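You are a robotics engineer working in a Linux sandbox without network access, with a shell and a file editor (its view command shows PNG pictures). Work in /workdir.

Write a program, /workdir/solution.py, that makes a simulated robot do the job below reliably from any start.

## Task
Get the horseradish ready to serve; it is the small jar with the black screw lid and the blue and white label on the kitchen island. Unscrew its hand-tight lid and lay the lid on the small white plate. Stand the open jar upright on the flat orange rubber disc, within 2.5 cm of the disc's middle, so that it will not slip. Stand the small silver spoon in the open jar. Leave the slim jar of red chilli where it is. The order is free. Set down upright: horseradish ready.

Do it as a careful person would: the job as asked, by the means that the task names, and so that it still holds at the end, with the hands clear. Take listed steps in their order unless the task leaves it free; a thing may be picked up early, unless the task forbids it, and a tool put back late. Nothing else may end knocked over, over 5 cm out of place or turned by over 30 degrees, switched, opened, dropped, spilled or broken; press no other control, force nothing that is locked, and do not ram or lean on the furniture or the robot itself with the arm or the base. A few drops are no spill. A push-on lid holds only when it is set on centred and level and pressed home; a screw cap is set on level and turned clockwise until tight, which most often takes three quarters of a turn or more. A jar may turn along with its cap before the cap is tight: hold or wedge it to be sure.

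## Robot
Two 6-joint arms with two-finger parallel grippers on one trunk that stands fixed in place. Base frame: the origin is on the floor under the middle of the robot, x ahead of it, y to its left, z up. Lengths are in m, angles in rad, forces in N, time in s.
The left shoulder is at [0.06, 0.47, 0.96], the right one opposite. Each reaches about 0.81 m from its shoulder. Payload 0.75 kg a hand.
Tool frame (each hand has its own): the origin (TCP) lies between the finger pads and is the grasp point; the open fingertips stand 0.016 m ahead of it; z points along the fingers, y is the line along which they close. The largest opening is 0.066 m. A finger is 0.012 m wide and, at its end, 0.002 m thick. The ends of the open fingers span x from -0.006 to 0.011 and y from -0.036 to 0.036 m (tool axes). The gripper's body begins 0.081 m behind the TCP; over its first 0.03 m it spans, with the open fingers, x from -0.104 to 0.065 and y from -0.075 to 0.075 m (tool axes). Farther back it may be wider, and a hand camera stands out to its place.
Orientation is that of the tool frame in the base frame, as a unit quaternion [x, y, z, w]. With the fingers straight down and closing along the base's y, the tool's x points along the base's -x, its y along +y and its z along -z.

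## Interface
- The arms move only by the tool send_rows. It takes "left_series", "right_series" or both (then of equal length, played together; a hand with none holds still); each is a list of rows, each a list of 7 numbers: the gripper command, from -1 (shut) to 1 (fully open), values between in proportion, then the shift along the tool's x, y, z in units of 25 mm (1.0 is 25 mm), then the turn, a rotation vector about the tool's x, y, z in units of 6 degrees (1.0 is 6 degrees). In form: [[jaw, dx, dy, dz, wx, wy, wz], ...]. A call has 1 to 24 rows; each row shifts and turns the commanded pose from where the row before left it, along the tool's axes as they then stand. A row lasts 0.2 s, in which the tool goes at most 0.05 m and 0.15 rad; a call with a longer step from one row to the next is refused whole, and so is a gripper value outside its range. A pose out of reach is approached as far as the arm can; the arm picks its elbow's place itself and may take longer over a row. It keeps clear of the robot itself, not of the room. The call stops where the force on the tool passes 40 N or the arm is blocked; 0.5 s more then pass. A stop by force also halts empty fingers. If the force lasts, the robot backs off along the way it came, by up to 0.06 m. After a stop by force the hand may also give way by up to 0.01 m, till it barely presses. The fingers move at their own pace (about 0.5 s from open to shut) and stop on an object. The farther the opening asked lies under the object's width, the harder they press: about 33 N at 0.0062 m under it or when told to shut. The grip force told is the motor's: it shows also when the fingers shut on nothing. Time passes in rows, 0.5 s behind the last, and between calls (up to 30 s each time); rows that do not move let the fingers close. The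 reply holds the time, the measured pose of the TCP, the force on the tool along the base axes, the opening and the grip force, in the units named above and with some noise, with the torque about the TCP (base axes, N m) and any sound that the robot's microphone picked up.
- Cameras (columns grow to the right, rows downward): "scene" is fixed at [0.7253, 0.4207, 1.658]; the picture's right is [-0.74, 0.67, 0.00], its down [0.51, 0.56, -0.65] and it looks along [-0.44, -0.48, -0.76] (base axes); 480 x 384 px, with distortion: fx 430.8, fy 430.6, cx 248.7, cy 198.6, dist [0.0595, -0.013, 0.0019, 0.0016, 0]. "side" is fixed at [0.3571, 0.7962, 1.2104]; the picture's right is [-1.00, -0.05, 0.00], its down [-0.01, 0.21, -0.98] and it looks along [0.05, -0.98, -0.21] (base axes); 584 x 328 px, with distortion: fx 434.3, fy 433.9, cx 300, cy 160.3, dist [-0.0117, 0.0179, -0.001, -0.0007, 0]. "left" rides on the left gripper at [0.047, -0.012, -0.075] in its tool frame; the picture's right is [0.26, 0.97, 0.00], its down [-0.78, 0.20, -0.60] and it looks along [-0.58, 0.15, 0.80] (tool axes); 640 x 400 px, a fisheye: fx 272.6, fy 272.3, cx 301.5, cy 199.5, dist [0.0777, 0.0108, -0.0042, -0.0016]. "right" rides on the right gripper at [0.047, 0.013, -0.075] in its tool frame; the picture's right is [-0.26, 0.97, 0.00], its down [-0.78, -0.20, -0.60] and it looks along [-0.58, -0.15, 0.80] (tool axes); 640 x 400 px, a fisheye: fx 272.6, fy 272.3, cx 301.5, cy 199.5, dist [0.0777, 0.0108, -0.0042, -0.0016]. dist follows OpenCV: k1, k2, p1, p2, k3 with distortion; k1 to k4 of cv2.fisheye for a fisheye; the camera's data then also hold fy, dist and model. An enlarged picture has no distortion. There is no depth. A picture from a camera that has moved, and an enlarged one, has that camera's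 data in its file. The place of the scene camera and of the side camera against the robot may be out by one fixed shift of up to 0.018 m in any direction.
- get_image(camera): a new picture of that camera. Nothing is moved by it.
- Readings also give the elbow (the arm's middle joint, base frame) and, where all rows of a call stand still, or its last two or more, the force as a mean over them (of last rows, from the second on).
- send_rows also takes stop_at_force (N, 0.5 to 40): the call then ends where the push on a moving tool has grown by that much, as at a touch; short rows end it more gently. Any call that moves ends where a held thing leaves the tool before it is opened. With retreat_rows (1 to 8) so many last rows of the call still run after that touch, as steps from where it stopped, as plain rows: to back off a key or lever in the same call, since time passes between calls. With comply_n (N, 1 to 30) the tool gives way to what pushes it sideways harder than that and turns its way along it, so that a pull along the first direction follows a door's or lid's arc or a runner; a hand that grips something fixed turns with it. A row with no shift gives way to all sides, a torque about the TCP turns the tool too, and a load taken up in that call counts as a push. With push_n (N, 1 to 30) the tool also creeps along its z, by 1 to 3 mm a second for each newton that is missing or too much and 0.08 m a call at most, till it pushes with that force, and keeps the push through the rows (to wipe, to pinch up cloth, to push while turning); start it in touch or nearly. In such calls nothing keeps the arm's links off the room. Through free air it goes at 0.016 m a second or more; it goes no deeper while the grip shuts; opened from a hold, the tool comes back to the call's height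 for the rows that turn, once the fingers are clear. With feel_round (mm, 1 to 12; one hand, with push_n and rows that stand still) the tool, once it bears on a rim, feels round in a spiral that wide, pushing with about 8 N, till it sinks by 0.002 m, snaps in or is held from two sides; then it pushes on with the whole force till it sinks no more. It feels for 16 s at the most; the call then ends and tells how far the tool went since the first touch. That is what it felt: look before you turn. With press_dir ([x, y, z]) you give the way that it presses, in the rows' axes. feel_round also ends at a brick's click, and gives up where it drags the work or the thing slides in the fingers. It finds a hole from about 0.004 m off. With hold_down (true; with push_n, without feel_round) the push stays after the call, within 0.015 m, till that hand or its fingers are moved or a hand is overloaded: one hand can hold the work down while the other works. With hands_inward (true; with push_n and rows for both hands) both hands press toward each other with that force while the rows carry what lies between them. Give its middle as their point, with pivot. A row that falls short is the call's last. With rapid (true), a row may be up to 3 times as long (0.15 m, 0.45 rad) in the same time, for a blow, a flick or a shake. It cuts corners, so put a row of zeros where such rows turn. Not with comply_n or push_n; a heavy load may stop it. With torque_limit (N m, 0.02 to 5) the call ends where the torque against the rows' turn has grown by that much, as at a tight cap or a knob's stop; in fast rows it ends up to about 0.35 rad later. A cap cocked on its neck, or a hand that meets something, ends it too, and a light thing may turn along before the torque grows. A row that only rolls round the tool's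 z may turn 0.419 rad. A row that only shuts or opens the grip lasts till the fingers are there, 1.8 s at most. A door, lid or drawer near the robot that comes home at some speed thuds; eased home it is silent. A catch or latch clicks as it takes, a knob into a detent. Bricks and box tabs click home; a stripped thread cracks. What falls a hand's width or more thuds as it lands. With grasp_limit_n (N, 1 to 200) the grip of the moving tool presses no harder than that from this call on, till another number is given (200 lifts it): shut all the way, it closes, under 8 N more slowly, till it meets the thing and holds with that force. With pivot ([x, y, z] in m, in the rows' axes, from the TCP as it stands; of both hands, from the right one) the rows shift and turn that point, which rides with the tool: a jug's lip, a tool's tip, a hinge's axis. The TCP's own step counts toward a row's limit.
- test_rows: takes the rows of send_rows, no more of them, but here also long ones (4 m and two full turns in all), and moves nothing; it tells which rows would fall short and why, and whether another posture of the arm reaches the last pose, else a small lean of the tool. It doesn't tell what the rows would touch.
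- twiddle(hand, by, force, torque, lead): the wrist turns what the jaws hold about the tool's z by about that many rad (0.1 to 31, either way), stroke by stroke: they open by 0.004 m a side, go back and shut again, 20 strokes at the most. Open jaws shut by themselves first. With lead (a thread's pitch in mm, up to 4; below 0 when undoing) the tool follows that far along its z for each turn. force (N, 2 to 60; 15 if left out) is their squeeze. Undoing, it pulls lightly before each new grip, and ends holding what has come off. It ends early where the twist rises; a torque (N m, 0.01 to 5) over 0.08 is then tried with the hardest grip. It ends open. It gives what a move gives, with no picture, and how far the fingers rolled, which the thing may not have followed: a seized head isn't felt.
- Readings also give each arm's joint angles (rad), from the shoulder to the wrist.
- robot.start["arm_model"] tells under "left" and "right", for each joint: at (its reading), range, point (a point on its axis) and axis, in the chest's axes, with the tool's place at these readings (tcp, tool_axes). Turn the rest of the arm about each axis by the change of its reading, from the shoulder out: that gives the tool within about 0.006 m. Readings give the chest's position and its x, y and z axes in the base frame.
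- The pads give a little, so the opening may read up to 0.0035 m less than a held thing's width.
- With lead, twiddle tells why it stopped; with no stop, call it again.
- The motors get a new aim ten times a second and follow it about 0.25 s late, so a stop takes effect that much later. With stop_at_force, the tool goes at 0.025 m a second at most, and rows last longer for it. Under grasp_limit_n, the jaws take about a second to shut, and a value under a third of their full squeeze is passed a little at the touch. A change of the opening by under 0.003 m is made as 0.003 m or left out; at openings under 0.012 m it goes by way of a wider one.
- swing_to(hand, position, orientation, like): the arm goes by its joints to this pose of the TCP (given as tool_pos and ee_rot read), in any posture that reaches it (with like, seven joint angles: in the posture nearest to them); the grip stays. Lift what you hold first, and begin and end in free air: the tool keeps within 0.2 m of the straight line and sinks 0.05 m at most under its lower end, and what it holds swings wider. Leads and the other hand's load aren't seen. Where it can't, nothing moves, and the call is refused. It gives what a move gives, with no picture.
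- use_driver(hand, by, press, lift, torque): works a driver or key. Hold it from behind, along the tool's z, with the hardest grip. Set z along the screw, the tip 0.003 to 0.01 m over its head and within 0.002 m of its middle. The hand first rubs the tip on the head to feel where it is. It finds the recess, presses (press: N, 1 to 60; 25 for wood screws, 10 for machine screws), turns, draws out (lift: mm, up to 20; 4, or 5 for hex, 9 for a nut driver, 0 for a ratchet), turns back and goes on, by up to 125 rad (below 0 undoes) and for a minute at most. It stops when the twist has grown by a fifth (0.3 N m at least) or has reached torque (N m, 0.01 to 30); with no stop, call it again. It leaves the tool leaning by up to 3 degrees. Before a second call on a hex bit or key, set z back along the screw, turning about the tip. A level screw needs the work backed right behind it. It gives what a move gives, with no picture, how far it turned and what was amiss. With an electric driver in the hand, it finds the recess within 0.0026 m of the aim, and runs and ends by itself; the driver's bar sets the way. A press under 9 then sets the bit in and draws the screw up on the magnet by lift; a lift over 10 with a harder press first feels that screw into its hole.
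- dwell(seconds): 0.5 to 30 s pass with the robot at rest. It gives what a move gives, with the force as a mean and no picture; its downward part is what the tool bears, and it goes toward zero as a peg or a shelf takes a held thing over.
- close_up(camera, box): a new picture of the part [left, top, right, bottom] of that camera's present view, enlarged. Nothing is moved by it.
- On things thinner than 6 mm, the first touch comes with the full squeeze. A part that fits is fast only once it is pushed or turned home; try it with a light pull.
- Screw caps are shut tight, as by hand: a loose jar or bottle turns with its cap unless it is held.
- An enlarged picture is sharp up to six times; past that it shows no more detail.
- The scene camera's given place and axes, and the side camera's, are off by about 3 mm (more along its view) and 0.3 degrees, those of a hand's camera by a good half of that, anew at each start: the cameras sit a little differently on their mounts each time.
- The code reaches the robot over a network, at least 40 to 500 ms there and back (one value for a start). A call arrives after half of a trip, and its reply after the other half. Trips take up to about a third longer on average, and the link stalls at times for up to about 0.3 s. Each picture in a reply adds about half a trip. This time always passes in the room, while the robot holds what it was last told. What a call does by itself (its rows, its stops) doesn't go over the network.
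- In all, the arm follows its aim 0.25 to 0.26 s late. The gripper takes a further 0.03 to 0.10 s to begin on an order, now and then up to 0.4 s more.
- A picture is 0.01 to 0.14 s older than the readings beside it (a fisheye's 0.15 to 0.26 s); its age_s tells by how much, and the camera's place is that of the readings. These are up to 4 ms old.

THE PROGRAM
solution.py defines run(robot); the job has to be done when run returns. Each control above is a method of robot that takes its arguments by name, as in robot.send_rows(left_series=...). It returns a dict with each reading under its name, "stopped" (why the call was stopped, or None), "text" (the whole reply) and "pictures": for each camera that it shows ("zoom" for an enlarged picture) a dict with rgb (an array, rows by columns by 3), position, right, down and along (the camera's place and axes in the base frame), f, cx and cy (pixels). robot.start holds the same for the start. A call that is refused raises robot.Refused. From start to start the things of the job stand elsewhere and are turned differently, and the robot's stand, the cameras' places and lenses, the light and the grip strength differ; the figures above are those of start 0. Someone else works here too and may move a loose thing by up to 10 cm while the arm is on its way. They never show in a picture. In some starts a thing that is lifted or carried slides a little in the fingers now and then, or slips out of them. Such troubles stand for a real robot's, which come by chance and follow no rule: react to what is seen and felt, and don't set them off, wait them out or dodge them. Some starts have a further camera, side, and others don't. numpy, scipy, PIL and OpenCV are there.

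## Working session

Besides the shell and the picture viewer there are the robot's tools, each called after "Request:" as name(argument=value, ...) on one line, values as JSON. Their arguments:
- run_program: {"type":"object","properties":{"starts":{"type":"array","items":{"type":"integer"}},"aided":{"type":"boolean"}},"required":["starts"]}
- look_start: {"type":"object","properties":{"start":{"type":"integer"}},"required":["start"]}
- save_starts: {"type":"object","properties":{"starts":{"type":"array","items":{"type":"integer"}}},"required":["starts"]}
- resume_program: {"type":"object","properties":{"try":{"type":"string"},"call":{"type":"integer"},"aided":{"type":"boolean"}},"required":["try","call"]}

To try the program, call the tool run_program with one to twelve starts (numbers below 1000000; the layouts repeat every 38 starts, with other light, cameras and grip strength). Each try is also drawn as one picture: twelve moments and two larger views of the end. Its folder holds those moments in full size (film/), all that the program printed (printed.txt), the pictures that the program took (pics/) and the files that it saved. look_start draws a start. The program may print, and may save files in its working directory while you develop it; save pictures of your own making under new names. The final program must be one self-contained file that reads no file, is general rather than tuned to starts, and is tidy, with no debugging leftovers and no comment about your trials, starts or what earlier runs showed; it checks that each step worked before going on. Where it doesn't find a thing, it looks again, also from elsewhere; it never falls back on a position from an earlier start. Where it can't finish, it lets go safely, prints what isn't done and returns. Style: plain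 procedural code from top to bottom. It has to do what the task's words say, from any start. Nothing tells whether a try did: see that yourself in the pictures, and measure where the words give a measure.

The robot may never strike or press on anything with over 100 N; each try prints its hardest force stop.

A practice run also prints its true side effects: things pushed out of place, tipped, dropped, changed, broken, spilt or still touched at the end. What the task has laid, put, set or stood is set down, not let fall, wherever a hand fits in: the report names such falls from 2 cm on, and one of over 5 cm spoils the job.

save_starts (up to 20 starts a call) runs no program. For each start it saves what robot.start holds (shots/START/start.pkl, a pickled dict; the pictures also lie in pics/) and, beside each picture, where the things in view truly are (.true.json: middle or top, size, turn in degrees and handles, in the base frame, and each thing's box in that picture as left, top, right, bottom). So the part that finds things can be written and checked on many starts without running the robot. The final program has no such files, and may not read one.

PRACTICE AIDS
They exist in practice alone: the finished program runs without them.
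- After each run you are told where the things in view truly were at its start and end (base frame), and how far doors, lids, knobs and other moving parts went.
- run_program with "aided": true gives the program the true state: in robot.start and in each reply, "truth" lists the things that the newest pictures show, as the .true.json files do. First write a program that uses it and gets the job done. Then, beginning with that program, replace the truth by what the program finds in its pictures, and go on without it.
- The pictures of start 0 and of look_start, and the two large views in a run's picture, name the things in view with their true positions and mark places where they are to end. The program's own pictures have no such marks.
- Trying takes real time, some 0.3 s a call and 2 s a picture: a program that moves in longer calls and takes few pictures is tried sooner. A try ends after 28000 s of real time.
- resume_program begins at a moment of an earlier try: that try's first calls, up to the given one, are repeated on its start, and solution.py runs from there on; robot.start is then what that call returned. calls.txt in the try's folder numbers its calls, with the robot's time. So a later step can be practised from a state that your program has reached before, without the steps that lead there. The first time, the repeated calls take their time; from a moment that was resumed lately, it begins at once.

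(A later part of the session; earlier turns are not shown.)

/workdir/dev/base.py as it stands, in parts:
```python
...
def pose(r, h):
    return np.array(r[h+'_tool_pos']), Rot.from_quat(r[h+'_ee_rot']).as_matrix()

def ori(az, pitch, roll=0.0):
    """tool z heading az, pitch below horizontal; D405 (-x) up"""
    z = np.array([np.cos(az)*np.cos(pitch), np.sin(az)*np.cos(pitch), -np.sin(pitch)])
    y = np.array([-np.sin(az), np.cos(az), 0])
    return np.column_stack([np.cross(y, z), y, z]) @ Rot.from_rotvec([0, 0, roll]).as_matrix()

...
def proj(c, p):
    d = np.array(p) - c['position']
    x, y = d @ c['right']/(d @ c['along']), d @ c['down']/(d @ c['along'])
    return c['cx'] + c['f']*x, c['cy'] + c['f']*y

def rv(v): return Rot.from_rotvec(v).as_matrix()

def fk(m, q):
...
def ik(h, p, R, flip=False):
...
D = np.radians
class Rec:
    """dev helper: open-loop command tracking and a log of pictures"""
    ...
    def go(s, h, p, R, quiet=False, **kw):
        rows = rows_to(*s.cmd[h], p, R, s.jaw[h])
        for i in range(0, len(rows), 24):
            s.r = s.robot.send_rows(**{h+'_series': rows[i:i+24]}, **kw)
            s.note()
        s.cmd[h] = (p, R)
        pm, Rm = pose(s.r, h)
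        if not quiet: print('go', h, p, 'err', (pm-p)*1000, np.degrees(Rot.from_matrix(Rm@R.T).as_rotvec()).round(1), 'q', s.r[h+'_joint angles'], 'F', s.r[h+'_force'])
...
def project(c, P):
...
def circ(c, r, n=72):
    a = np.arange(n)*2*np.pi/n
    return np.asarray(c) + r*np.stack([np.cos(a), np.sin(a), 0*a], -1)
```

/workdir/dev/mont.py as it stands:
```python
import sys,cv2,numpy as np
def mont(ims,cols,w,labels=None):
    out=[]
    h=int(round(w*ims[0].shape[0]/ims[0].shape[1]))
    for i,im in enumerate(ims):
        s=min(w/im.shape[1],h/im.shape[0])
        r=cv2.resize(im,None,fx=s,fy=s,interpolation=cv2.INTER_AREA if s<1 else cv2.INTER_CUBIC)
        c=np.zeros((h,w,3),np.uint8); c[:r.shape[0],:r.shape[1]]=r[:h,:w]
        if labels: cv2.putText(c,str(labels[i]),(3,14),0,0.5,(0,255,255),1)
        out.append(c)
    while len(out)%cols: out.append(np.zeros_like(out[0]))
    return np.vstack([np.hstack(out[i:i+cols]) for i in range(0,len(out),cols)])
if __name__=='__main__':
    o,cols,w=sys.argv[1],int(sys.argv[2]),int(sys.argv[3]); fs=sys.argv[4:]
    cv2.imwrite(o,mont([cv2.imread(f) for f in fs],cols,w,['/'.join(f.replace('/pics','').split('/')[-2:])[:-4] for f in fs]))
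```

View /workdir/dev/m1.png

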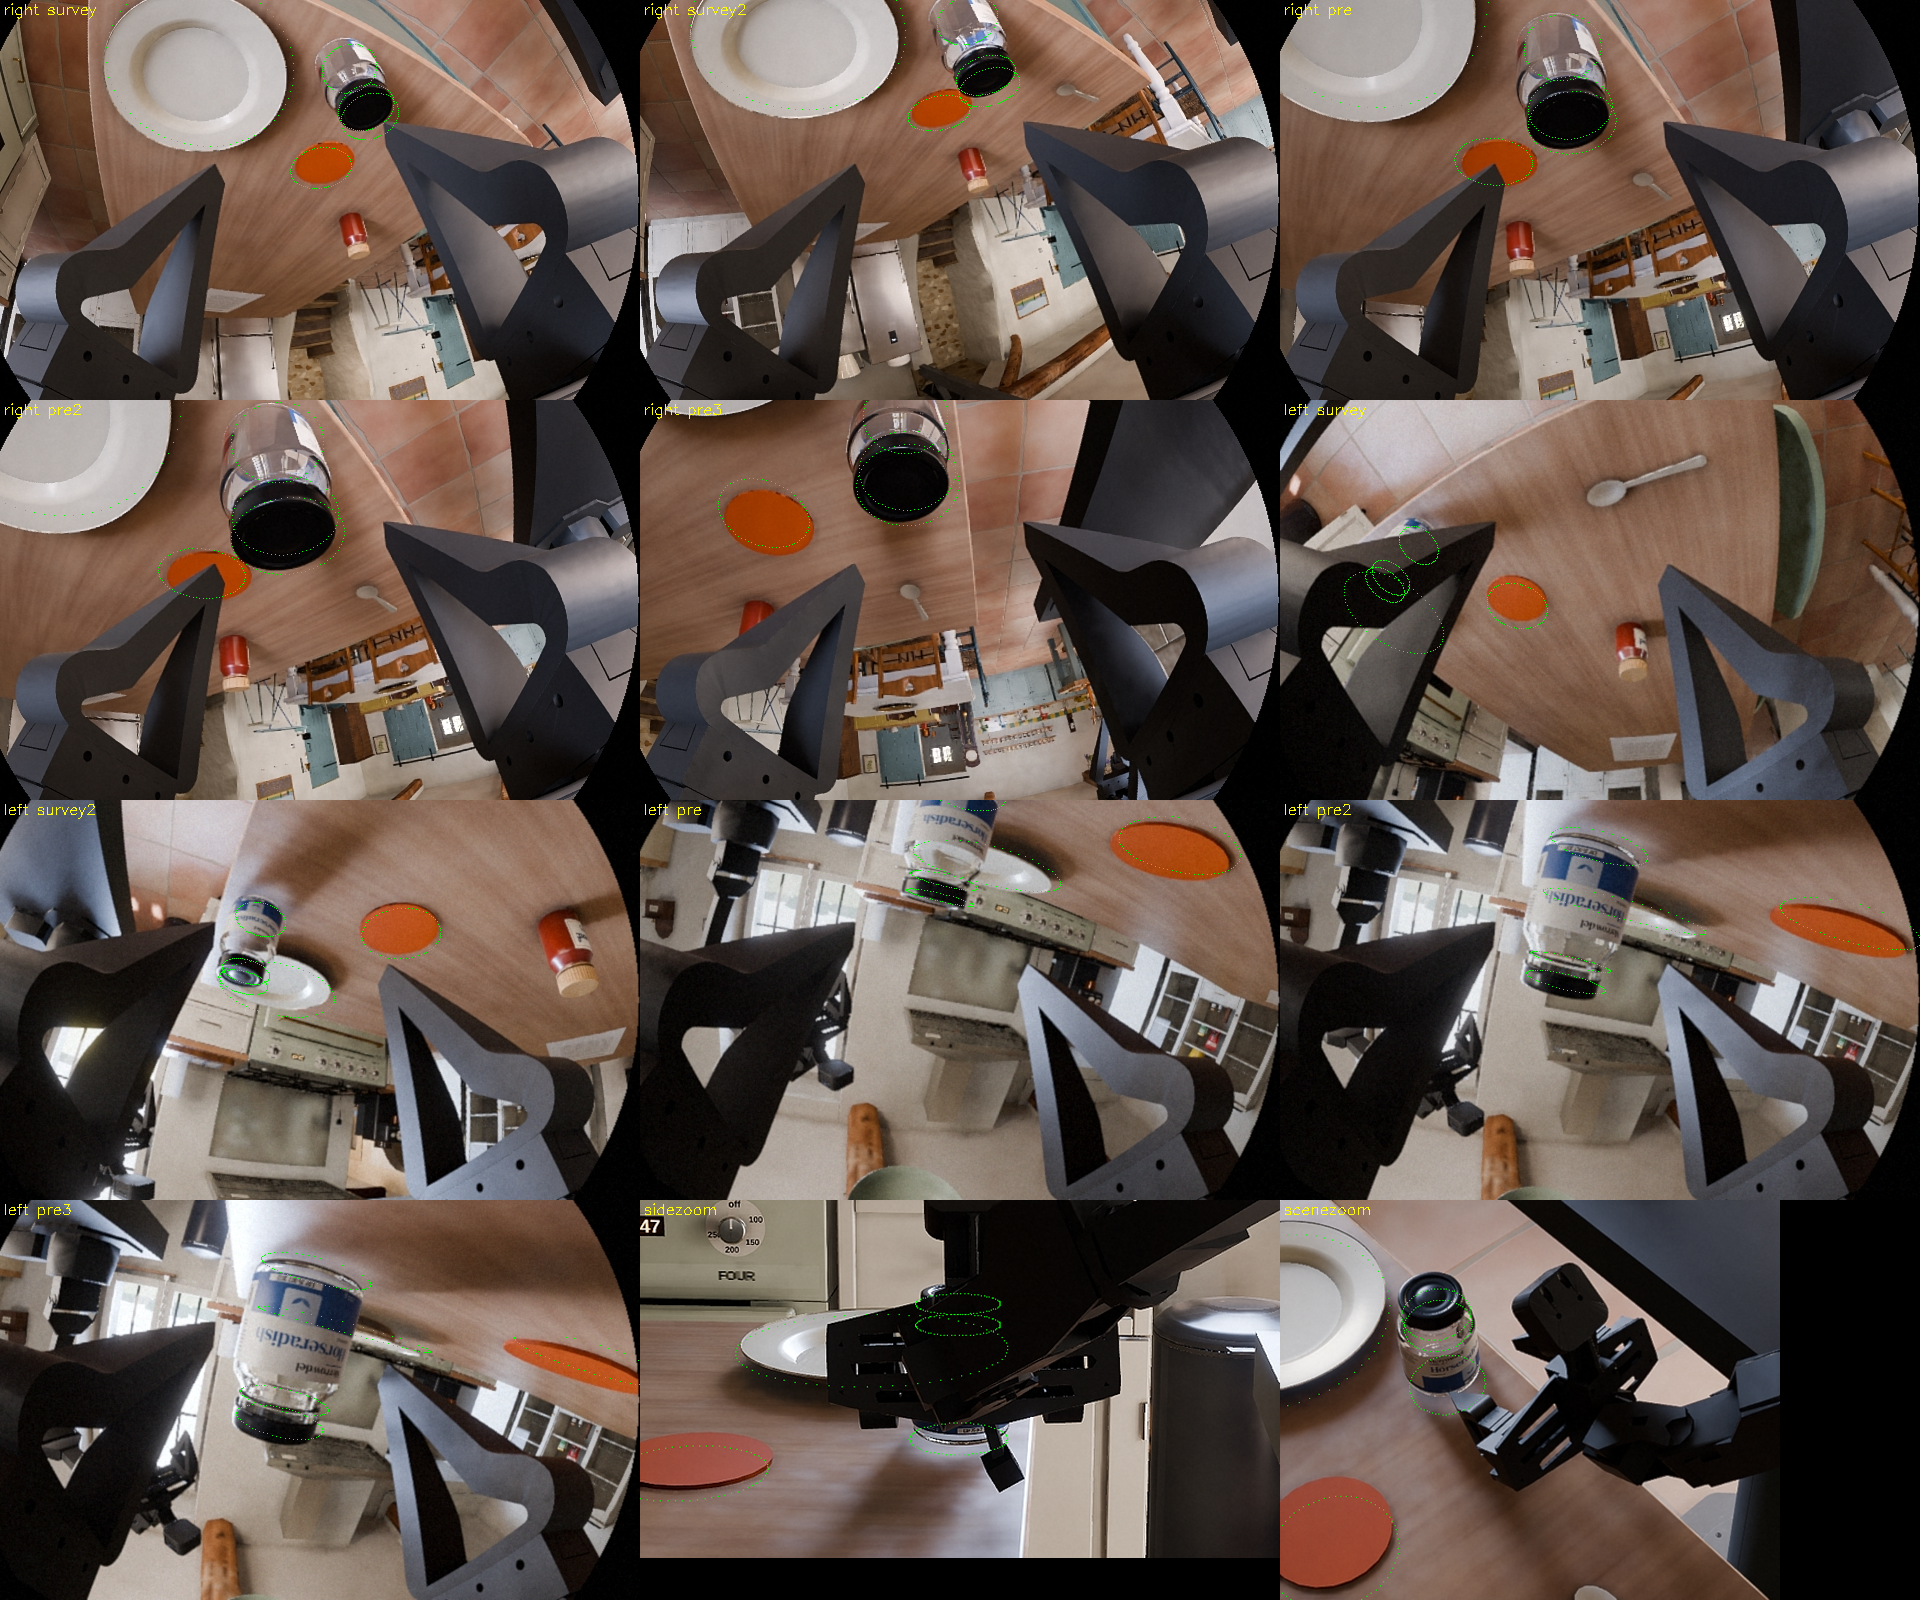

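```bash
cd /workdir; cat > dev/vis.py <<'E'
import sys; sys.path.insert(0,'/workdir/dev')
from base import *
from scipy.optimize import least_squares
from scipy.ndimage import map_coordinates, gaussian_filter1d
TABLE=0.9
SHAPES={'lid':[(0.0250,0.0765),(0.0247,0.0865),(0.0228,0.089)],'disc':[(0.046,0.0),(0.046,0.003)],'plate':[(0.095,0.0215)]}
def moved(c,w,t,about):
    R=rv(w); d=dict(c)
    d['position']=about+R@(c['position']-about)+t
    for k in ('right','down','along'): d[k]=R@c[k]
    return d
def finger_mask(c,p,R,opening):
    m=np.zeros(c['rgb'].shape[:2],'u1')
    o=opening/2-0.033
    for s in (-1,1):
        for part in ([(-5,32,17),(10,32,17),(10,37,17),(-5,37,17),(24,36,-22),(24,58,-22),(-30,37,-40),(-30,61,-40)],
                     [(24,36,-22),(24,58,-22),(31,37,-33),(31,62,-33),(26,38,-60),(26,62,-60),(-30,37,-40),(-30,61,-40),(-22,38,-78),(20,62,-78),(20,38,-78)]):
            P=np.array(part)/1000+[0,o,0]; P=P*[1,s,1]
            P=np.vstack([np.linspace(a,b,6) for a in P for b in P])
            u=project(c,P@R.T+p)
            cv2.fillConvexPoly(m,cv2.convexHull(np.clip(u,-3000,3000).astype('i4')),1)
    return cv2.dilate(m,np.ones((7,7),'u1'))>0
def valid(c,r=None,h=None):
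    H,W=c['rgb'].shape[:2]
    ok=np.ones((H,W),bool)
    if c.get('model')=='fisheye':
        u,v=np.meshgrid(np.arange(W),np.arange(H))
        ok&=np.hypot(u-c['cx'],v-c['cy'])<325
    if h in('left','right'): ok&=~finger_mask(c,*pose(r,h),r[h+'_opening'])
    return ok
def feats(c):
    x=c['rgb'].astype('f4')
    R,G,B=x[...,0],x[...,1],x[...,2]
    return {'lid':-x.mean(2)/100,'disc':(R-G)/(R+G+20)*3,'plate':B/100}
def outline(c,name,base,n=60):
    P=np.vstack([circ([0,0,z],r,120) for r,z in SHAPES[name]])
    if len(SHAPES[name])>1:
        P=P[cv2.convexHull(project(c,P+base).astype('f4'),returnPoints=False)[:,0]]
    P=np.vstack([P,P[:1]]); u=project(c,P+base)
    s=np.r_[0,np.cumsum(np.linalg.norm(np.diff(u,axis=0),axis=1))]
    t=np.linspace(0,s[-1],n,endpoint=False)
    P=np.stack([np.interp(t,s,P[:,i]) for i in range(3)],1)
    u=project(c,P+base); d=np.roll(u,-1,0)-np.roll(u,1,0)
    N=np.stack([d[:,1],-d[:,0]],1); N/=np.linalg.norm(N,axis=1)[:,None]+1e-9
    N*=np.sign(np.sum(N*(u-u.mean(0))))
    return P,u,N
def edges(F,ok,u,N,reach):
    s=np.arange(-reach-2,reach+2.01,0.5)
    q=u[:,None]+N[:,None]*s[None,:,None]
    co=[q[...,1],q[...,0]]
    g=-gaussian_filter1d(map_coordinates(F,co,order=1,mode='nearest'),2,axis=1,order=1)*2
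    good=map_coordinates(ok,co,order=0)
    w=g*good*np.exp(-.5*(s/reach)**2)
    k=w[:,4:-4].argmax(1)+4; i=np.arange(len(u))
    a,b,c=g[i,k-1],g[i,k],g[i,k+1]
    off=s[k]+0.5*np.clip(0.5*(c-a)/np.maximum(2*b-a-c,1e-6),-1,1)
    keep=good[i,k-3]&good[i,k+3]&(b>0.03)&(b>=a)&(b>=c)
    return u+N*off[:,None],keep
def fit_cam(c,ok,things,about,x0=None,reaches=(14,9,5,3,2,2)):
    F=feats(c); x=np.zeros(6) if x0 is None else x0
    for reach in reaches:
        cc=moved(c,x[:3],x[3:],about); PP,UU,NN,names=[],[],[],[]
        for name,base in things.items():
            P,u,N=outline(cc,name,base,90 if name=='plate' else 50); e,k=edges(F[name],ok,u,N,reach)
            PP.append(P[k]+base);UU.append(e[k]);NN.append(N[k]);names+=[name]*k.sum()
        P,U,N=np.vstack(PP),np.vstack(UU),np.vstack(NN)
        res=lambda x:np.r_[np.sum((project(moved(c,x[:3],x[3:],about),P)-U)*N,1),x[:3]/0.1,x[3:]/0.02]
        s=least_squares(res,x,loss='cauchy',f_scale=max(.5,reach/5),x_scale=[.01]*3+[.002]*3); x=s.x
    r=res(x)[:-6]; names=np.array(names)
    return x,{n:(int(((names==n)&(np.abs(r)<1)).sum()),round(float(np.median(r[names==n])),2) if (names==n).any() else 0) for n in things},U
E
cat > dev/e1.py <<'E'
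from vis import *
import json,glob
from mont import mont
def truth(s):
    T={}
    for f in glob.glob(f'/workdir/shots/{s%38}/pics/*.true.json'):
        for t in json.load(open(f))['things']: T[t['name']]=np.array(t.get('centre',t.get('top')))
    J=T['horseradish jar']*[1,1,0]+[0,0,.9]
    return {'lid':J,'plate':J+[.07,-.14,0],'disc':T['rubber jar ring']*[1,1,0]+[0,0,.9]}
if __name__=='__main__':
    ims=[]
    for s in range(40):
        d=pickle.load(open(f'/workdir/shots/{s}/start.pkl','rb')); c=d['pictures']['right']
        if d['right_tool_pos'][1]<-.3: continue
        ok=valid(c,d,'right')
        x,n,U=fit_cam(c,ok,truth(s),pose(d,'right')[0])
        print(s,np.degrees(x[:3]).round(1),(x[3:]*1000).round(1),n)
        im=c['rgb'][...,::-1].copy(); im[~ok]//=2; im[~ok,0]+=100
        for u in U: im[int(round(u[1])),int(round(u[0]))]=(0,255,0)
        ims.append(im)
    cv2.imwrite('m1.png',mont(ims[:4],2,640))
    for s in (0,9,1):
        for e in pickle.load(open(f'/workdir/runs/004_start{s}/log.pkl','rb')):
            if 'zoom' in e['cam']: continue
            c=e['pic']; x,n,U=fit_cam(c,valid(c,e['r'],e['cam']),truth(s),pose(e['r'],e['cam'])[0])
            print(s,e['cam'],e['tag'],np.degrees(x[:3]).round(1),(x[3:]*1000).round(1),n,e['r'][e['cam']+'_joint angles'])
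E
cd dev; python3 e1.py
```

```text
0 [ 0.5 -0.1 -4.6] [-3.4  4.1 -1.4] {'lid': (39, -0.01), 'plate': (56, -0.09), 'disc': (23, -0.01)}
1 [-0.9  0.9  2.3] [ 1.8 -3.5  2.5] {'lid': (22, 0.15), 'plate': (69, -0.02), 'disc': (2, 0.46)}
2 [-0.6  2.4 -7.4] [12.5 10.6  4.7] {'lid': (5, -0.35), 'plate': (75, -0.03), 'disc': (0, 0)}
3 [ 0.4  1.7 -2.8] [0.8 6.5 6. ] {'lid': (1, -1.0), 'plate': (82, -0.03), 'disc': (6, -0.04)}
4 [-0.2 -1.1  0.9] [0.2 3.8 1.6] {'lid': (36, -0.01), 'plate': (55, -0.16), 'disc': (0, 0)}
7 [-0.4 -1.4  3.3] [ 3.3  4.5 -0.5] {'lid': (22, -0.03), 'plate': (54, 0.05), 'disc': (0, 0)}
8 [-2.4  2.1  1.8] [ 3.3 -3.8  3.6] {'lid': (34, 0.0), 'plate': (40, -0.06), 'disc': (0, 0)}
10 [ 0.6 -1.3  1.7] [ 1.2  7.1 -3.8] {'lid': (31, 0.07), 'plate': (58, -0.21), 'disc': (17, 0.11)}
11 [ 1.1 -1.4  2.4] [-2.6  5.2 -3.8] {'lid': (40, -0.1), 'plate': (34, -0.14), 'disc': (40, 0.08)}
12 [-1.  -1.9  3.4] [4.5 4.3 3.9] {'lid': (36, -0.02), 'plate': (53, -0.1), 'disc': (0, 0)}
13 [-1.2 -2.7  0.3] [ 1.1  3.6 -6.4] {'lid': (24, 0.05), 'plate': (48, -0.17), 'disc': (14, 0.06)}
14 [-3.5 -2.3  4.6] [ 5.   2.6 -6.4] {'lid': (38, -0.0), 'plate': (55, -0.12), 'disc': (21, 0.06)}
15 [-2.6 -1.1  1.2] [ 2.6 -1.4  0.1] {'lid': (10, 0.07), 'plate': (64, 0.01), 'disc': (0, 0)}
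16 [ 5.5 -8.   3.6] [-51.5 -27.5   1.5] {'lid': (27, 0.09), 'plate': (32, 0.0), 'disc': (0, 0)}
17 [-2.9 -4.8 -0.5] [ 1.4  3.1 -6.3] {'lid': (21, -0.05), 'plate': (56, -0.04), 'disc': (7, 0.06)}
18 [-1.3  2.4 -0.8] [-0.4 -0.3  5. ] {'lid': (37, -0.04), 'plate': (43, -0.09), 'disc': (0, 0)}
19 [-2.9 -1.7 -0.1] [ 4.   0.4 -3.2] {'lid': (36, 0.01), 'plate': (48, -0.1), 'disc': (0, 0)}
20 [ 0.5  0.5 -4.3] [-0.9  1.7  4.2] {'lid': (37, 0.01), 'plate': (58, -0.07), 'disc': (0, 0)}
21 [-2.6  2.7  1.5] [  8.6 -10.2   3. ] {'lid': (14, -0.14), 'plate': (77, 0.01), 'disc': (0, 0)}
22 [-3.8 -1.6  0.9] [ 2.7 -0.9  1. ] {'lid': (40, -0.0), 'plate': (55, -0.06), 'disc': (0, 0)}
23 [-2.7 -0.4  3.1] [ 3.4 -0.1 -0.9] {'lid': (31, -0.03), 'plate': (45, -0.04), 'disc': (0, 0)}
24 [-0.9 -1.4  1.7] [-0.9  6.7  3.6] {'lid': (30, 0.09), 'plate': (50, -0.09), 'disc': (0, 0)}
25 [ 0.4 -1.9 -2.3] [-1.9  2.1 -2.8] {'lid': (29, 0.22), 'plate': (45, -0.2), 'disc': (20, 0.1)}
26 [-3.2 -0.8  3.2] [ 7.2 -8.2  2.3] {'lid': (20, 0.11), 'plate': (68, -0.02), 'disc': (0, 0)}
28 [-1.3  1.9  1.2] [-1.2 -3.9  2.2] {'lid': (42, 0.06), 'plate': (74, -0.04), 'disc': (13, 0.12)}
29 [-2.3 -3.2  1.6] [ 2.4  2.6 -5.6] {'lid': (37, 0.01), 'plate': (30, -0.15), 'disc': (27, 0.05)}
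30 [-2.8 -2.3 -2.7] [2.8 3.  7. ] {'lid': (33, -0.01), 'plate': (59, -0.09), 'disc': (0, 0)}
31 [-0.9  2.1  3.4] [ 3.2 -6.8  4.8] {'lid': (39, -0.07), 'plate': (59, -0.02), 'disc': (0, 0)}
32 [-3.9  2.4  0.7] [  6.2 -11.5   0.4] {'lid': (15, 0.02), 'plate': (75, 0.01), 'disc': (0, 0)}
33 [0.2 3.1 0.6] [-0.9 -2.   6.8] {'lid': (41, 0.02), 'plate': (50, -0.07), 'disc': (0, 0)}
34 [-1.4  1.6  1.8] [ 3.  -1.7  3.1] {'lid': (29, -0.02), 'plate': (63, -0.04), 'disc': (0, 0)}
35 [-0.9  3.9  1.2] [ 0.1 -6.9  3.3] {'lid': (30, 0.06), 'plate': (57, -0.09), 'disc': (0, 0)}
37 [-4.2 -0.3  1.5] [ 5.5 -2.8  6.9] {'lid': (32, 0.08), 'plate': (55, -0.15), 'disc': (0, 0)}
38 [ 0.5 -0.1 -4.4] [-2.5  2.6  0.5] {'lid': (27, 0.05), 'plate': (51, -0.12), 'disc': (21, 0.06)}
39 [-0.4 -0.4  1.8] [ 1.2  2.2 -6.3] {'lid': (36, -0.02), 'plate': (55, -0.19), 'disc': (19, -0.0)}
0 right survey [ 2.2  0.7 -4.5] [-5.   2.   2.9] {'lid': (27, -0.06), 'plate': (51, 0.14), 'disc': (35, 0.14)} [0.668, 0.03, 0.0, 1.395, 0.04, 1.391, -0.117]
0 right survey2 [ 3.   1.8 -4.2] [-2.6 -0.   3.6] {'lid': (36, 0.02), 'plate': (31, 0.26), 'disc': (36, 0.21)} [0.677, -0.232, 0.0, 1.85, 0.087, 0.853, -0.136]
0 right pre [ 2.   1.7 -4.5] [-2.3  0.7  1.3] {'lid': (30, 0.05), 'plate': (31, 0.03), 'disc': (18, 0.1)} [0.691, 0.141, 0.0, 1.482, 0.239, 1.14, -0.581]
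0 right pre2 [ 2.   1.8 -4.5] [-2.2 -0.2  1.6] {'lid': (28, 0.05), 'plate': (26, 0.0), 'disc': (13, 0.06)} [0.712, 0.225, 0.0, 1.466, 0.239, 1.08, -0.581]
0 right pre3 [ 0.8  1.9 -4.7] [-2.4 -0.2  1.4] {'lid': (38, -0.02), 'plate': (6, 0.1), 'disc': (32, 0.17)} [0.649, 0.335, 0.0, 1.204, 0.393, 1.4, -1.119]
0 left survey [-1.  -1.6  0.2] [-1.2  2.4  1.9] {'lid': (0, 0), 'plate': (0, 0), 'disc': (43, -0.0)} [0.73, 0.459, 0.0, 0.703, 0.0, 1.895, 0.037]
0 left survey2 [-2.  -0.5  1.4] [-0.2  1.3 -1.7] {'lid': (31, 0.02), 'plate': (41, 0.04), 'disc': (33, 0.02)} [0.707, 0.346, 0.0, 1.152, 0.333, 1.265, -0.721]
0 left pre [-0.2  0.5  2.2] [-0.1  1.5 -4.7] {'lid': (30, -0.2), 'plate': (33, 0.07), 'disc': (38, 0.05)} [0.672, 0.325, 0.0, 1.667, 1.459, 0.745, -1.808]
0 left pre2 [0.1 0.6 2.5] [-0.9  1.  -5.2] {'lid': (21, 0.03), 'plate': (19, 0.07), 'disc': (36, 0.02)} [0.733, 0.487, 0.0, 1.606, 1.588, 0.691, -1.93]
0 left pre3 [ 0.5  0.  -0.9] [ 3.   6.5 -7.7] {'lid': (21, -0.02), 'plate': (18, 0.31), 'disc': (30, -0.11)} [0.763, 0.56, 0.0, 1.55, 1.627, 0.665, -1.963]
9 right survey [ 9.5 -6.7 -0.4] [-35.4 -45.2 -13.5] {'lid': (0, -1.01), 'plate': (11, -0.05), 'disc': (0, 0)} [0.529, 0.326, 0.0, 0.979, 0.073, 1.511, -0.246]
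9 right survey2 [ 6.3 -3.6 -2.4] [ -1.8  -8.5 -17.7] {'lid': (6, 0.15), 'plate': (16, 0.1), 'disc': (4, 0.16)} [0.518, 0.054, 0.0, 1.566, 0.211, 0.897, -0.36]
9 right pre [ 7.2 -4.9 -3. ] [ 10.9  12.7 -23.5] {'lid': (8, 0.01), 'plate': (22, -0.06), 'disc': (3, -0.28)} [0.569, 0.469, 0.0, 1.018, 0.255, 1.319, -0.67]
9 right pre2 [ 4.8 -0.9 -0.6] [  8.5   7.7 -10.1] {'lid': (13, -0.03), 'plate': (13, -0.05), 'disc': (2, 0.04)} [0.59, 0.55, 0.0, 0.984, 0.251, 1.285, -0.668]
9 right pre3 [ 0.7 -0.1 -0.3] [  1.3 -17.4  10.4] {'lid': (6, -0.0), 'plate': (0, 0), 'disc': (0, 0)} [0.545, 0.871, 0.0, 0.319, 0.396, 1.798, -1.077]
9 left survey [-0.3  0.9 -2. ] [-4.4 -2.7  3.3] {'lid': (0, 0), 'plate': (0, 0), 'disc': (44, 0.01)} [0.82, 0.689, 0.0, 0.244, -0.01, 2.162, 0.48]
9 left survey2 [-0.8 -0.1 -2.3] [ 0.1  4.9 -0.6] {'lid': (38, 0.03), 'plate': (43, -0.03), 'disc': (25, 0.05)} [0.822, 0.405, 0.0, 1.037, 0.131, 1.265, -0.211]
9 left pre [ 0.  -2.4 -1.1] [5.6 3.1 1.3] {'lid': (37, -0.12), 'plate': (36, -0.25), 'disc': (22, -0.01)} [0.826, 0.312, 0.0, 1.646, 1.456, 0.293, -1.546]
9 left pre2 [ 0.4  2.9 -1.4] [ 19.2 -22.5  10. ] {'lid': (8, -0.15), 'plate': (29, 0.03), 'disc': (0, 0)} [0.852, 0.492, 0.0, 1.55, 1.719, 0.269, -1.798]
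9 left pre3 [ 2.1 -1.5  2.3] [  5.3 -11.1   3.5] {'lid': (4, 0.1), 'plate': (23, 0.03), 'disc': (14, -0.1)} [0.867, 0.585, 0.0, 1.466, 1.765, 0.257, -1.838]
1 right survey [-0.3 -0.5  1.3] [-0.8 -2.3  1.2] {'lid': (27, -0.14), 'plate': (45, 0.14), 'disc': (26, 0.09)} [0.478, 0.052, 0.0, 1.346, 0.108, 1.419, -0.3]
1 right survey2 [-0.4 -0.7  1. ] [-0.8 -4.3  1.1] {'lid': (29, 0.01), 'plate': (25, 0.08), 'disc': (27, 0.09)} [0.447, -0.178, 0.0, 1.805, 0.281, 0.894, -0.445]
1 right pre [ 0.2 -0.8  1.3] [ 1.2 -2.  -0.2] {'lid': (29, 0.06), 'plate': (25, 0.04), 'disc': (22, 0.01)} [0.518, 0.19, 0.0, 1.421, 0.304, 1.197, -0.759]
1 right pre2 [ 0.1 -0.7  1.4] [ 1.9 -1.8  0.4] {'lid': (29, -0.05), 'plate': (22, -0.05), 'disc': (14, 0.09)} [0.55, 0.265, 0.0, 1.407, 0.297, 1.143, -0.754]
1 right pre3 [ 0.6 -0.4  0.9] [ 2.3 -1.   0. ] {'lid': (29, -0.06), 'plate': (0, 0), 'disc': (30, 0.17)} [0.499, 0.401, 0.0, 1.107, 0.415, 1.494, -1.246]
1 left survey [0. 0. 0.] [0. 0. 0.] {'lid': (0, 0), 'plate': (0, 0), 'disc': (0, 0)} [0.658, 0.675, 0.0, 0.3, -0.017, 2.084, 0.08]
1 left survey2 [-0.8 -1.4  3.5] [ 1.1 -4.5 -3.6] {'lid': (12, 0.27), 'plate': (21, -0.13), 'disc': (38, 0.01)} [0.641, 0.435, 0.0, 1.023, 0.3, 1.316, -0.642]
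1 left pre [0.5 1.5 0.7] [-4.7 -3.2 -5.6] {'lid': (20, -0.08), 'plate': (25, -0.23), 'disc': (37, 0.02)} [0.611, 0.374, 0.0, 1.593, 1.405, 0.688, -1.717]
1 left pre2 [0.2 1.8 4.1] [ -9.6 -11.3  -4.6] {'lid': (11, -0.12), 'plate': (32, 0.14), 'disc': (36, -0.07)} [0.661, 0.539, 0.0, 1.525, 1.536, 0.632, -1.845]
1 left pre3 [ 0.7  0.8 -5.3] [ 5.9  2.4 -7.5] {'lid': (16, 0.11), 'plate': (14, -0.03), 'disc': (27, 0.01)} [0.689, 0.614, 0.0, 1.464, 1.567, 0.607, -1.868]
```

View /workdir/dev/m1.png

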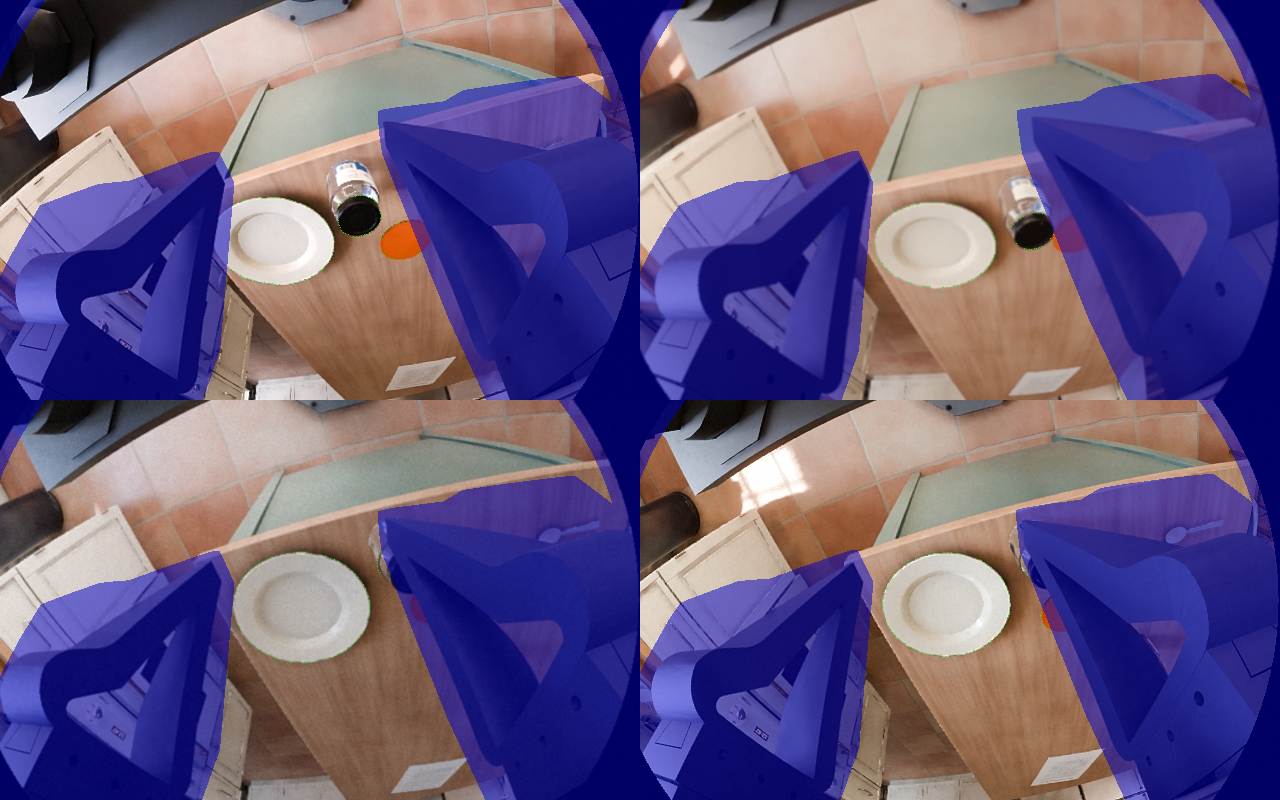

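```bash
cd /workdir; cat dev/base.py > solution.py; cat >> solution.py <<'E'

def run(robot):
    s = Rec(robot); rng = np.random.default_rng(1); out = []
    M = robot.start['arm_model']
    def rec(h):
        out.append(dict(h=h, cmd=s.cmd[h], r={k: v for k, v in s.r.items() if k not in ('pictures', 'truth')}))
    rec('left'); rec('right')
    for h, p, R in [('left', np.array([.44, -.0, 1.10]), ori(D(-80), D(22))), ('right', np.array([.42, -.18, 1.09]), ori(D(70), D(65)))]:
        s.go(h, p, R); rec(h)
        q0 = ik(h, p, R)
        for k in range(8):
            q = q0 + rng.choice([-1, 1], 7)*.04*np.array([1,1,0,1,1,1,1])
            s.go(h, *fk(M[h], q), quiet=True); rec(h)
        for d in [1]*10+[-1]*12:
            q = q + d*.004*np.array([1,1,0,1,1,1,1])
            s.go(h, *fk(M[h], q), quiet=True); rec(h)
        s.r = robot.dwell(seconds=2); rec(h)
        if h == 'left': s.go(h, np.array([.35, .25, 1.12]), ori(D(-50), D(60)))
    pickle.dump((M, out), open('log.pkl', 'wb'))
E
cat > dev/f1.py <<'E'
import sys; sys.path.insert(0,'/workdir/dev')
from base import *
def jac(m,q):
    p,R=fk(m,q); J=np.zeros((6,7))
    for i in range(7):
        d=np.array(q,float); d[i]+=1e-5; p2,R2=fk(m,d)
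        J[:,i]=np.r_[p2-p,Rot.from_matrix(R2@R.T).as_rotvec()]/1e-5
    return J
def ikx(m,h,p,R,q):
    q=np.array(q,float)
    for i in range(6):
        p2,R2=fk(m,q); q+=np.linalg.pinv(jac(m,q))@np.r_[p-p2,Rot.from_matrix(R@R2.T).as_rotvec()]
    return q
if __name__=='__main__':
    M,L=pickle.load(open(sys.argv[1]+'/log.pkl','rb')); last={}
    I=[0,1,3,4,5,6]
    for e in L:
        h=e['h']; r=e['r']; q=ikx(M[h],h,*pose(r,h),r[h+'_joint angles']); q=np.array(r[h+'_joint angles']); qc=ikx(M[h],h,*e['cmd'],q)
        tau=jac(M[h],q).T@np.r_[r[h+'_force'],r[h+'_torque']]
        f=lambda v,k,w=4:' '.join(('%'+str(w)+'.0f')%(x*k) for x in v[I])
        print(h[0],'dq',f(q-last.get(h,q),1000),'| off',f(qc-q,1000,3),'| tau',f(tau,10,3)); last[h]=q
E
```

```text
(no output)
```

Request:
run_program(starts=[0,9])

```text
start 0: the program ran to its end; ended at 80 s after 65 calls; force stops 0; side effects: none; picture: runs/005_start0/film.png
truly, at the start (base frame, m): horseradish jar middle [0.42, -0.1, 0.943], turned -180.0 degrees; rubber jar ring middle [0.572, -0.035, 0.901], turned -29.0 degrees; coffee spoon middle [0.47, 0.19, 0.903], turned -90.0 degrees; mustard jar top [0.42, -0.1, 0.904], turned -180.0 degrees; lid middle [0.42, -0.1, 0.983], turned 180.0 degrees; small plate middle [0.49, -0.24, 0.911], turned -180.0 degrees
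truly, at the end (base frame, m): horseradish jar middle [0.42, -0.1, 0.943], turned -180.0 degrees; rubber jar ring middle [0.572, -0.035, 0.901], turned -29.0 degrees; coffee spoon middle [0.47, 0.19, 0.903], turned -90.0 degrees; mustard jar top [0.42, -0.1, 0.904], turned -180.0 degrees; lid middle [0.42, -0.1, 0.983], turned 180.0 degrees; small plate middle [0.49, -0.24, 0.911], turned -180.0 degrees; herb jar middle [0.7, 0.1, 0.942], turned -180.0 degrees
truly, parts that move: right stool seat slides from 0 (shut) to 140 (open) mm: 135 at the start, 135 to 135 on the way, 135 at the end
go left [ 0.44 -0.    1.1 ] err [-3.   1.7  1.3] [0.2 0.  0.3] q [0.695, 0.323, 0.0, 1.412, 1.162, 0.705, -1.363] F [-14.9, 11.0, -4.1]
go left [0.35 0.25 1.12] err [ 2.7 -0.8 -1.5] [-0.6  0.4 -0.4] q [0.553, -0.288, 0.0, 1.77, 0.188, 1.166, -0.356] F [10.7, -7.4, 6.2]
go right [ 0.42 -0.18  1.09] err [-2.6 -0.4  4.6] [ 0.2 -0.1 -0.2] q [0.569, 0.103, 0.0, 1.391, 0.271, 1.299, -0.677] F [-1.0, 0.8, 5.8]

start 9: the program ran to its end; ended at 67 s after 65 calls; force stops 0; side effects: none; picture: runs/005_start9/film.png
truly, at the start (base frame, m): horseradish jar middle [0.52, -0.1, 0.943], turned 180.0 degrees; rubber jar ring middle [0.63, 0.008, 0.901], turned 163.0 degrees; coffee spoon middle [0.57, 0.19, 0.903], turned -90.0 degrees; mustard jar top [0.52, -0.1, 0.904], turned 180.0 degrees; lid middle [0.52, -0.1, 0.983], turned 180.0 degrees
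truly, at the end (base frame, m): horseradish jar middle [0.52, -0.1, 0.943], turned 180.0 degrees; rubber jar ring middle [0.63, 0.008, 0.901], turned 163.0 degrees; coffee spoon middle [0.57, 0.19, 0.903], turned -90.0 degrees; mustard jar top [0.52, -0.1, 0.904], turned 180.0 degrees; lid middle [0.52, -0.1, 0.983], turned 180.0 degrees; small plate middle [0.59, -0.24, 0.911], turned 180.0 degrees
go left [ 0.44 -0.    1.1 ] err [-2.1  3.7  2.9] [0.2 0.1 0.3] q [0.689, 0.319, 0.0, 1.41, 1.159, 0.71, -1.356] F [-15.1, 11.1, -4.3]
go left [0.35 0.25 1.12] err [ 2.5 -1.6 -2.4] [-0.7  0.6 -0.1] q [0.557, -0.286, 0.0, 1.77, 0.185, 1.164, -0.344] F [10.6, -7.4, 5.9]
go right [ 0.42 -0.18  1.09] err [-2.7 -8.1 -6.9] [-1.6  0.7 -0.1] q [0.562, 0.105, 0.0, 1.417, 0.253, 1.3, -0.686] F [-12.0, -8.1, -6.3]
```

```bash
cd /workdir; python3 dev/f1.py runs/005_start0; python3 dev/f1.py runs/005_start9 | awk 'NR<=11 || (NR>=35 && NR<=43)'
```

```text
l dq    0    0    0    0    0    0 | off  -1   1  -0   2   1   1 | tau  -2   1   2  -1   1   0
r dq    0    0    0    0    0    0 | off  -0   1  -0   1   1  -1 | tau   0   1   0   0  -0  -0
l dq -356  -12  562 1162 -1265 -2412 | off  -4  14 -15   6   7  -5 | tau  26  -3  39  -8  25  -1
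l dq  -42   44   16  -26  -24   30 | off  -2   8  11  -6 -10   4 | tau  -3 -27 -23   7  -1   1
l dq   73  -46   10   -5   -4    3 | off   5 -26   1  -1  -6   1 | tau -19  30 -10   1 -17   1
l dq  -77    0   -2    9    2   -5 | off   2 -26   3 -10  -8   6 | tau -18  26 -22   4 -23   1
l dq   79   44    4    3   -4   -5 | off   3  10  -1 -13  -4  11 | tau   4 -14   1  -0   8  -0
l dq  -79  -40  -73   67    0  -68 | off   2 -30  -8  -0  -4  -1 | tau  -0  40  29  -8  -0  -1
l dq    0   43   59  -76    2   76 | off   2   7  13  -4  -6   3 | tau   5 -29 -24   8  -1   1
l dq    0  -43  -58   -3   73    2 | off   2 -30  -9  -1   1   1 | tau   4  40  30  -9   2  -0
l dq   77   -4   -1   79    6  -82 | off   5 -26  -8  -0  -5   3 | tau  -1  46  27 -10  -1  -1
l dq    4   -2    0    1    1    2 | off   5 -20  -4   3  -2   5 | tau  -7  30  14  -6  -7  -1
l dq    3    0    0   12    2    0 | off   6 -16  -0  -5   0   9 | tau -23   8 -26   4 -25  -1
l dq    4    0    0    0    5   10 | off   6 -12   4  -1  -1   3 | tau -17  11 -17   2 -20  -1
l dq    5    0    1    2    4    2 | off   5  -8   7   1  -1   5 | tau -20   7 -21   5 -21   1
l dq    3   -1   11    9    2    2 | off   6  -3  -0  -4   1   7 | tau -13  -4 -29   5 -19  -1
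l dq    5    0    3    2    1    5 | off   5   1   1  -2   4   6 | tau -13  -8 -23   6 -15   0
l dq    4    0    4    3    7   -2 | off   5   5   1  -1   1  12 | tau -11 -20 -31   7 -14  -1
l dq    5    0    3    7    6    5 | off   4   9   2  -4  -1  11 | tau -11 -23 -26   6  -9  -1
l dq    2    3    0   -3    5   13 | off   6  10   6   3  -2   2 | tau   4 -22  -7   3   3   1
l dq    3    4    6   12    2   -4 | off   7  10   4  -5   0  10 | tau  -1 -27 -25   7  -6  -0
l dq    2    0    1   -7    0    4 | off   1   6  -1  -2  -4   2 | tau  13 -11   2   1   7   0
l dq   -3    0    0    0    0   -6 | off  -0   2  -5  -6  -8   4 | tau   7  -2   8  -1   9   1
l dq   -4    0   -5  -14   -2    4 | off  -0  -2  -4   4 -10  -4 | tau  20   9  36  -8  22   1
l dq   -5    1   -2    3   -2   -9 | off   1  -7  -6  -3 -12   1 | tau  15  15  31  -6  16   1
l dq   -2   -1    0   -3  -12   -9 | off  -1 -10 -10  -4  -4   6 | tau   6  23  18  -4   6   0
l dq   -7    0   -5   -4    0   -3 | off   2 -14  -9  -4  -8   5 | tau  11  27  30  -9  10  -1
l dq   -3    0   -3   -3    0    0 | off   1 -18 -10  -5 -12   1 | tau   9  35  35  -9  11   1
l dq   -4    0   -6   -9   -4   -2 | off   1 -22  -8  -0 -12  -1 | tau   5  38  34  -9   9   0
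l dq   -7    0   -3    0   -3   -3 | off   4 -26  -9  -4 -13  -2 | tau   6  41  32  -8   6   1
l dq   -1   -4   -4   -5   -5   -7 | off   1 -26  -9  -3 -12   1 | tau   3  47  35  -9   6   1
l dq   -6   -3   -1    3   -6  -11 | off   3 -27 -12 -10 -10   8 | tau   3  47  36  -9   5   1
l dq   -1   -4   -7   -8   -1    0 | off  -0 -27  -9  -6 -13   4 | tau  -4  43  26  -8   2  -0
l dq   -2   -3   -2    0   -2    0 | off   2 -24  -7  -6 -11   4 | tau  -9  36   9  -4  -8  -0
r dq -475 -140  405  271 -624 -1721 | off  -2  11   0  -0  -6  -8 | tau   7 -23 -17   4   1  -0
r dq   28  -12   44  -27   26  -49 | off  10 -19  -2 -13   7   1 | tau -10  -1 -47   2 -38   1
r dq  -73   -2  -68   74  -67   70 | off   3 -17 -14  -7  -6  11 | tau   3  28  17  -3   4  -1
r dq   75   44    0    0   61    5 | off   8  19 -14  -7  13   6 | tau  -2  -8   3  -3   4  -1
r dq  -74  -46    0    1    9    2 | off   2 -15 -14  -8   4   4 | tau  -3  14 -16  -1 -19  -0
r dq   -1   53   -6  -73    5    0 | off   3  12  -8 -15  -1   4 | tau  11  20  53  -1  29  -0
r dq   78    1   63   65  -71  -74 | off   5  11   9   0 -10  -2 | tau  -5 -27 -23   1  -2   0
r dq    0    2    5    7   63   65 | off   5   9   4  -7   7  13 | tau   1 -15 -11   1  -3  -1
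r dq  -78    0  -66  -72  -65  -70 | off   3   9 -10 -15  -8   3 | tau   6  14  47  -1  34   1
r dq    0    4    0    0   -3   -2 | off   7   9  -6 -11  -1   9 | tau   2   3  33  -2  22  -0
r dq    3    3    0    2    3    6 | off   8  10  -2  -9   0   7 | tau  -0  -5  15  -3  12  -1
r dq    5    2    4    0    0    5 | off   7  12  -2  -5   4   6 | tau  -3 -24 -23   0  -7  -1
r dq    6    0    7    2    0    7 | off   5  16  -5  -3   8   3 | tau   3 -24 -22   2  -6  -1
r dq    1   12    1   10   12    2 | off   8   8  -2  -9   0   5 | tau   6   4  29  -2  19  -0
r dq    4    2    6    2    0    3 | off   8  10  -4  -7   4   6 | tau   1 -12   3  -1   6  -1
r dq    5    3    0    3    4    4 | off   7  11   0  -6   4   6 | tau  -2 -19 -12  -0  -3  -0
r dq    5    4    3    0    3    7 | off   6  11   1  -2   5   3 | tau  -8 -16 -13  -1  -5  -0
r dq    2    5    5    7    6    3 | off   8  10   0  -5   3   4 | tau  -0 -14  -6  -1  -0  -1
r dq    5    0    7    6    0    2 | off   7  14  -3  -7   7   6 | tau  -7 -17 -15  -2  -3  -1
r dq    0    2    0   -2    1    2 | off   3   8  -7  -9   2   0 | tau   3  -5  -2   3   4   1
r dq   -3    0   -1    0    0   -6 | off   2   4 -10 -13  -2   2 | tau   8  16  44  -2  27   1
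r dq   -4    0   -2   -5   -3   -5 | off   2  -0 -12 -12  -3   3 | tau   7  15  33   0  21   1
r dq   -3    0  -16   -6    0   -3 | off   1  -4   0 -10  -7   2 | tau   6   9  26  -1  16   0
r dq   -2    0    0   -7   -4   -2 | off  -1  -8  -4  -7  -7   0 | tau   5  16  27  -1  16  -0
r dq   -7    0   -2   -3   -5   -5 | off   2 -12  -6  -8  -6   1 | tau   4  23  30  -3  16  -0
r dq   -3    0    0    0   -7   -2 | off   1 -16 -10 -12  -3  -1 | tau   2  24  18  -0   6   0
r dq   -7    0   -3   -2   -3   -7 | off   4 -20 -11 -14  -4   2 | tau  -1  28  21  -3   6   0
r dq   -2    0  -11   -7    0   -5 | off   2 -24  -4 -11  -8   3 | tau   6  36  30   0   7   1
r dq   -4   -5    0   -5  -13    0 | off   2 -23  -8 -10   1  -1 | tau  -7  16 -19   1 -20   1
r dq   -7    0   -7    0    2   -7 | off   5 -27  -5 -14  -5   2 | tau  -2  27   6  -2  -8   0
r dq   -3   -6    0   -4   -3   -6 | off   4 -25  -9 -14  -6   4 | tau   1  25   2   1  -7   1
r dq    0   -1   -1    0   -2    0 | off   4 -24  -8 -14  -4   4 | tau  -4  25  10  -2  -1   0
l dq    0    0    0    0    0    0 | off   1  -1   1   2  -1   0 | tau  -2   0   0  -1  -0   0
r dq    0    0    0    0    0    0 | off  -1  -2   2   1  -0   0 | tau  -1   4   2  -1  -2  -0
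l dq -370 -116  722 1159 -1320 -2414 | off   2  18 -13   9   1 -12 | tau  25  -3  40  -9  25  -1
l dq  -36   42   32  -14  -36   10 | off  -2  14  -3 -15  -3  17 | tau   3 -28 -24   7   1   1
l dq   77  -36    1  -11   -2   14 | off   1 -30  -4  -4  -1   3 | tau -11  37   5  -3  -9  -0
l dq  -79   -2    0   -3    5    4 | off  -0 -28  -4  -1  -6  -1 | tau  -2  43  32  -7  -0   1
l dq   77   45   -3   -4    0    3 | off   3   7  -1   3  -6  -4 | tau  23  -8  34  -7  27  -1
l dq  -79  -49  -54  102   -2 -103 | off   2 -24 -27 -19  -4  19 | tau   5  50  36 -10   3  -1
l dq    0   48   40  -98    0  102 | off   2   8  13  -1  -4  -3 | tau   6 -21  -8   3   1   0
l dq   -5  -39  -59    7   84   -9 | off   7 -33  -8  -8  -8   6 | tau   3  45  29  -9  -1  -0
l dq   73   -7   -4   63    4  -66 | off  14 -26  -4   9 -12  -8 | tau   1  48  35 -11  -1  -1
r dq 1349  355 -159  253 -543  101 | off   5   9 -26  18  -7   1 | tau   6  15  52  -5  36  -0
r dq   42   -6   25  -30   25  -40 | off   3 -27  -9   8   7   1 | tau -12  -6 -50   2 -39   1
r dq  -70   -3  -70   67  -68   73 | off  -7 -24 -19  21  -5   8 | tau   4  29  32  -4  15  -0
r dq   73   54   -9    7   68   11 | off  -0   2 -10  14   7  -3 | tau  -1   0  14  -1   8   0
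r dq  -68  -40   -5   -6   10    3 | off -12 -38  -5  20  -3  -6 | tau   3  37  26  -3  -1  -0
r dq   -5   44   -4  -71    0    0 | off  -7  -2  -1  11  -3  -6 | tau   1 -17 -10   2   4   0
r dq   70   14   58   70  -68  -77 | off   3 -16  21  21 -15  -9 | tau  -4 -26 -24   1  -3   0
r dq    7    0   16    3   58   74 | off  -4 -16   5  18   7  -3 | tau  -8 -17 -28   2 -16   0
r dq  -73   -2  -53  -73  -72  -75 | off -11 -14 -22  11  -1  -8 | tau   9  23  43   0  26   1
```

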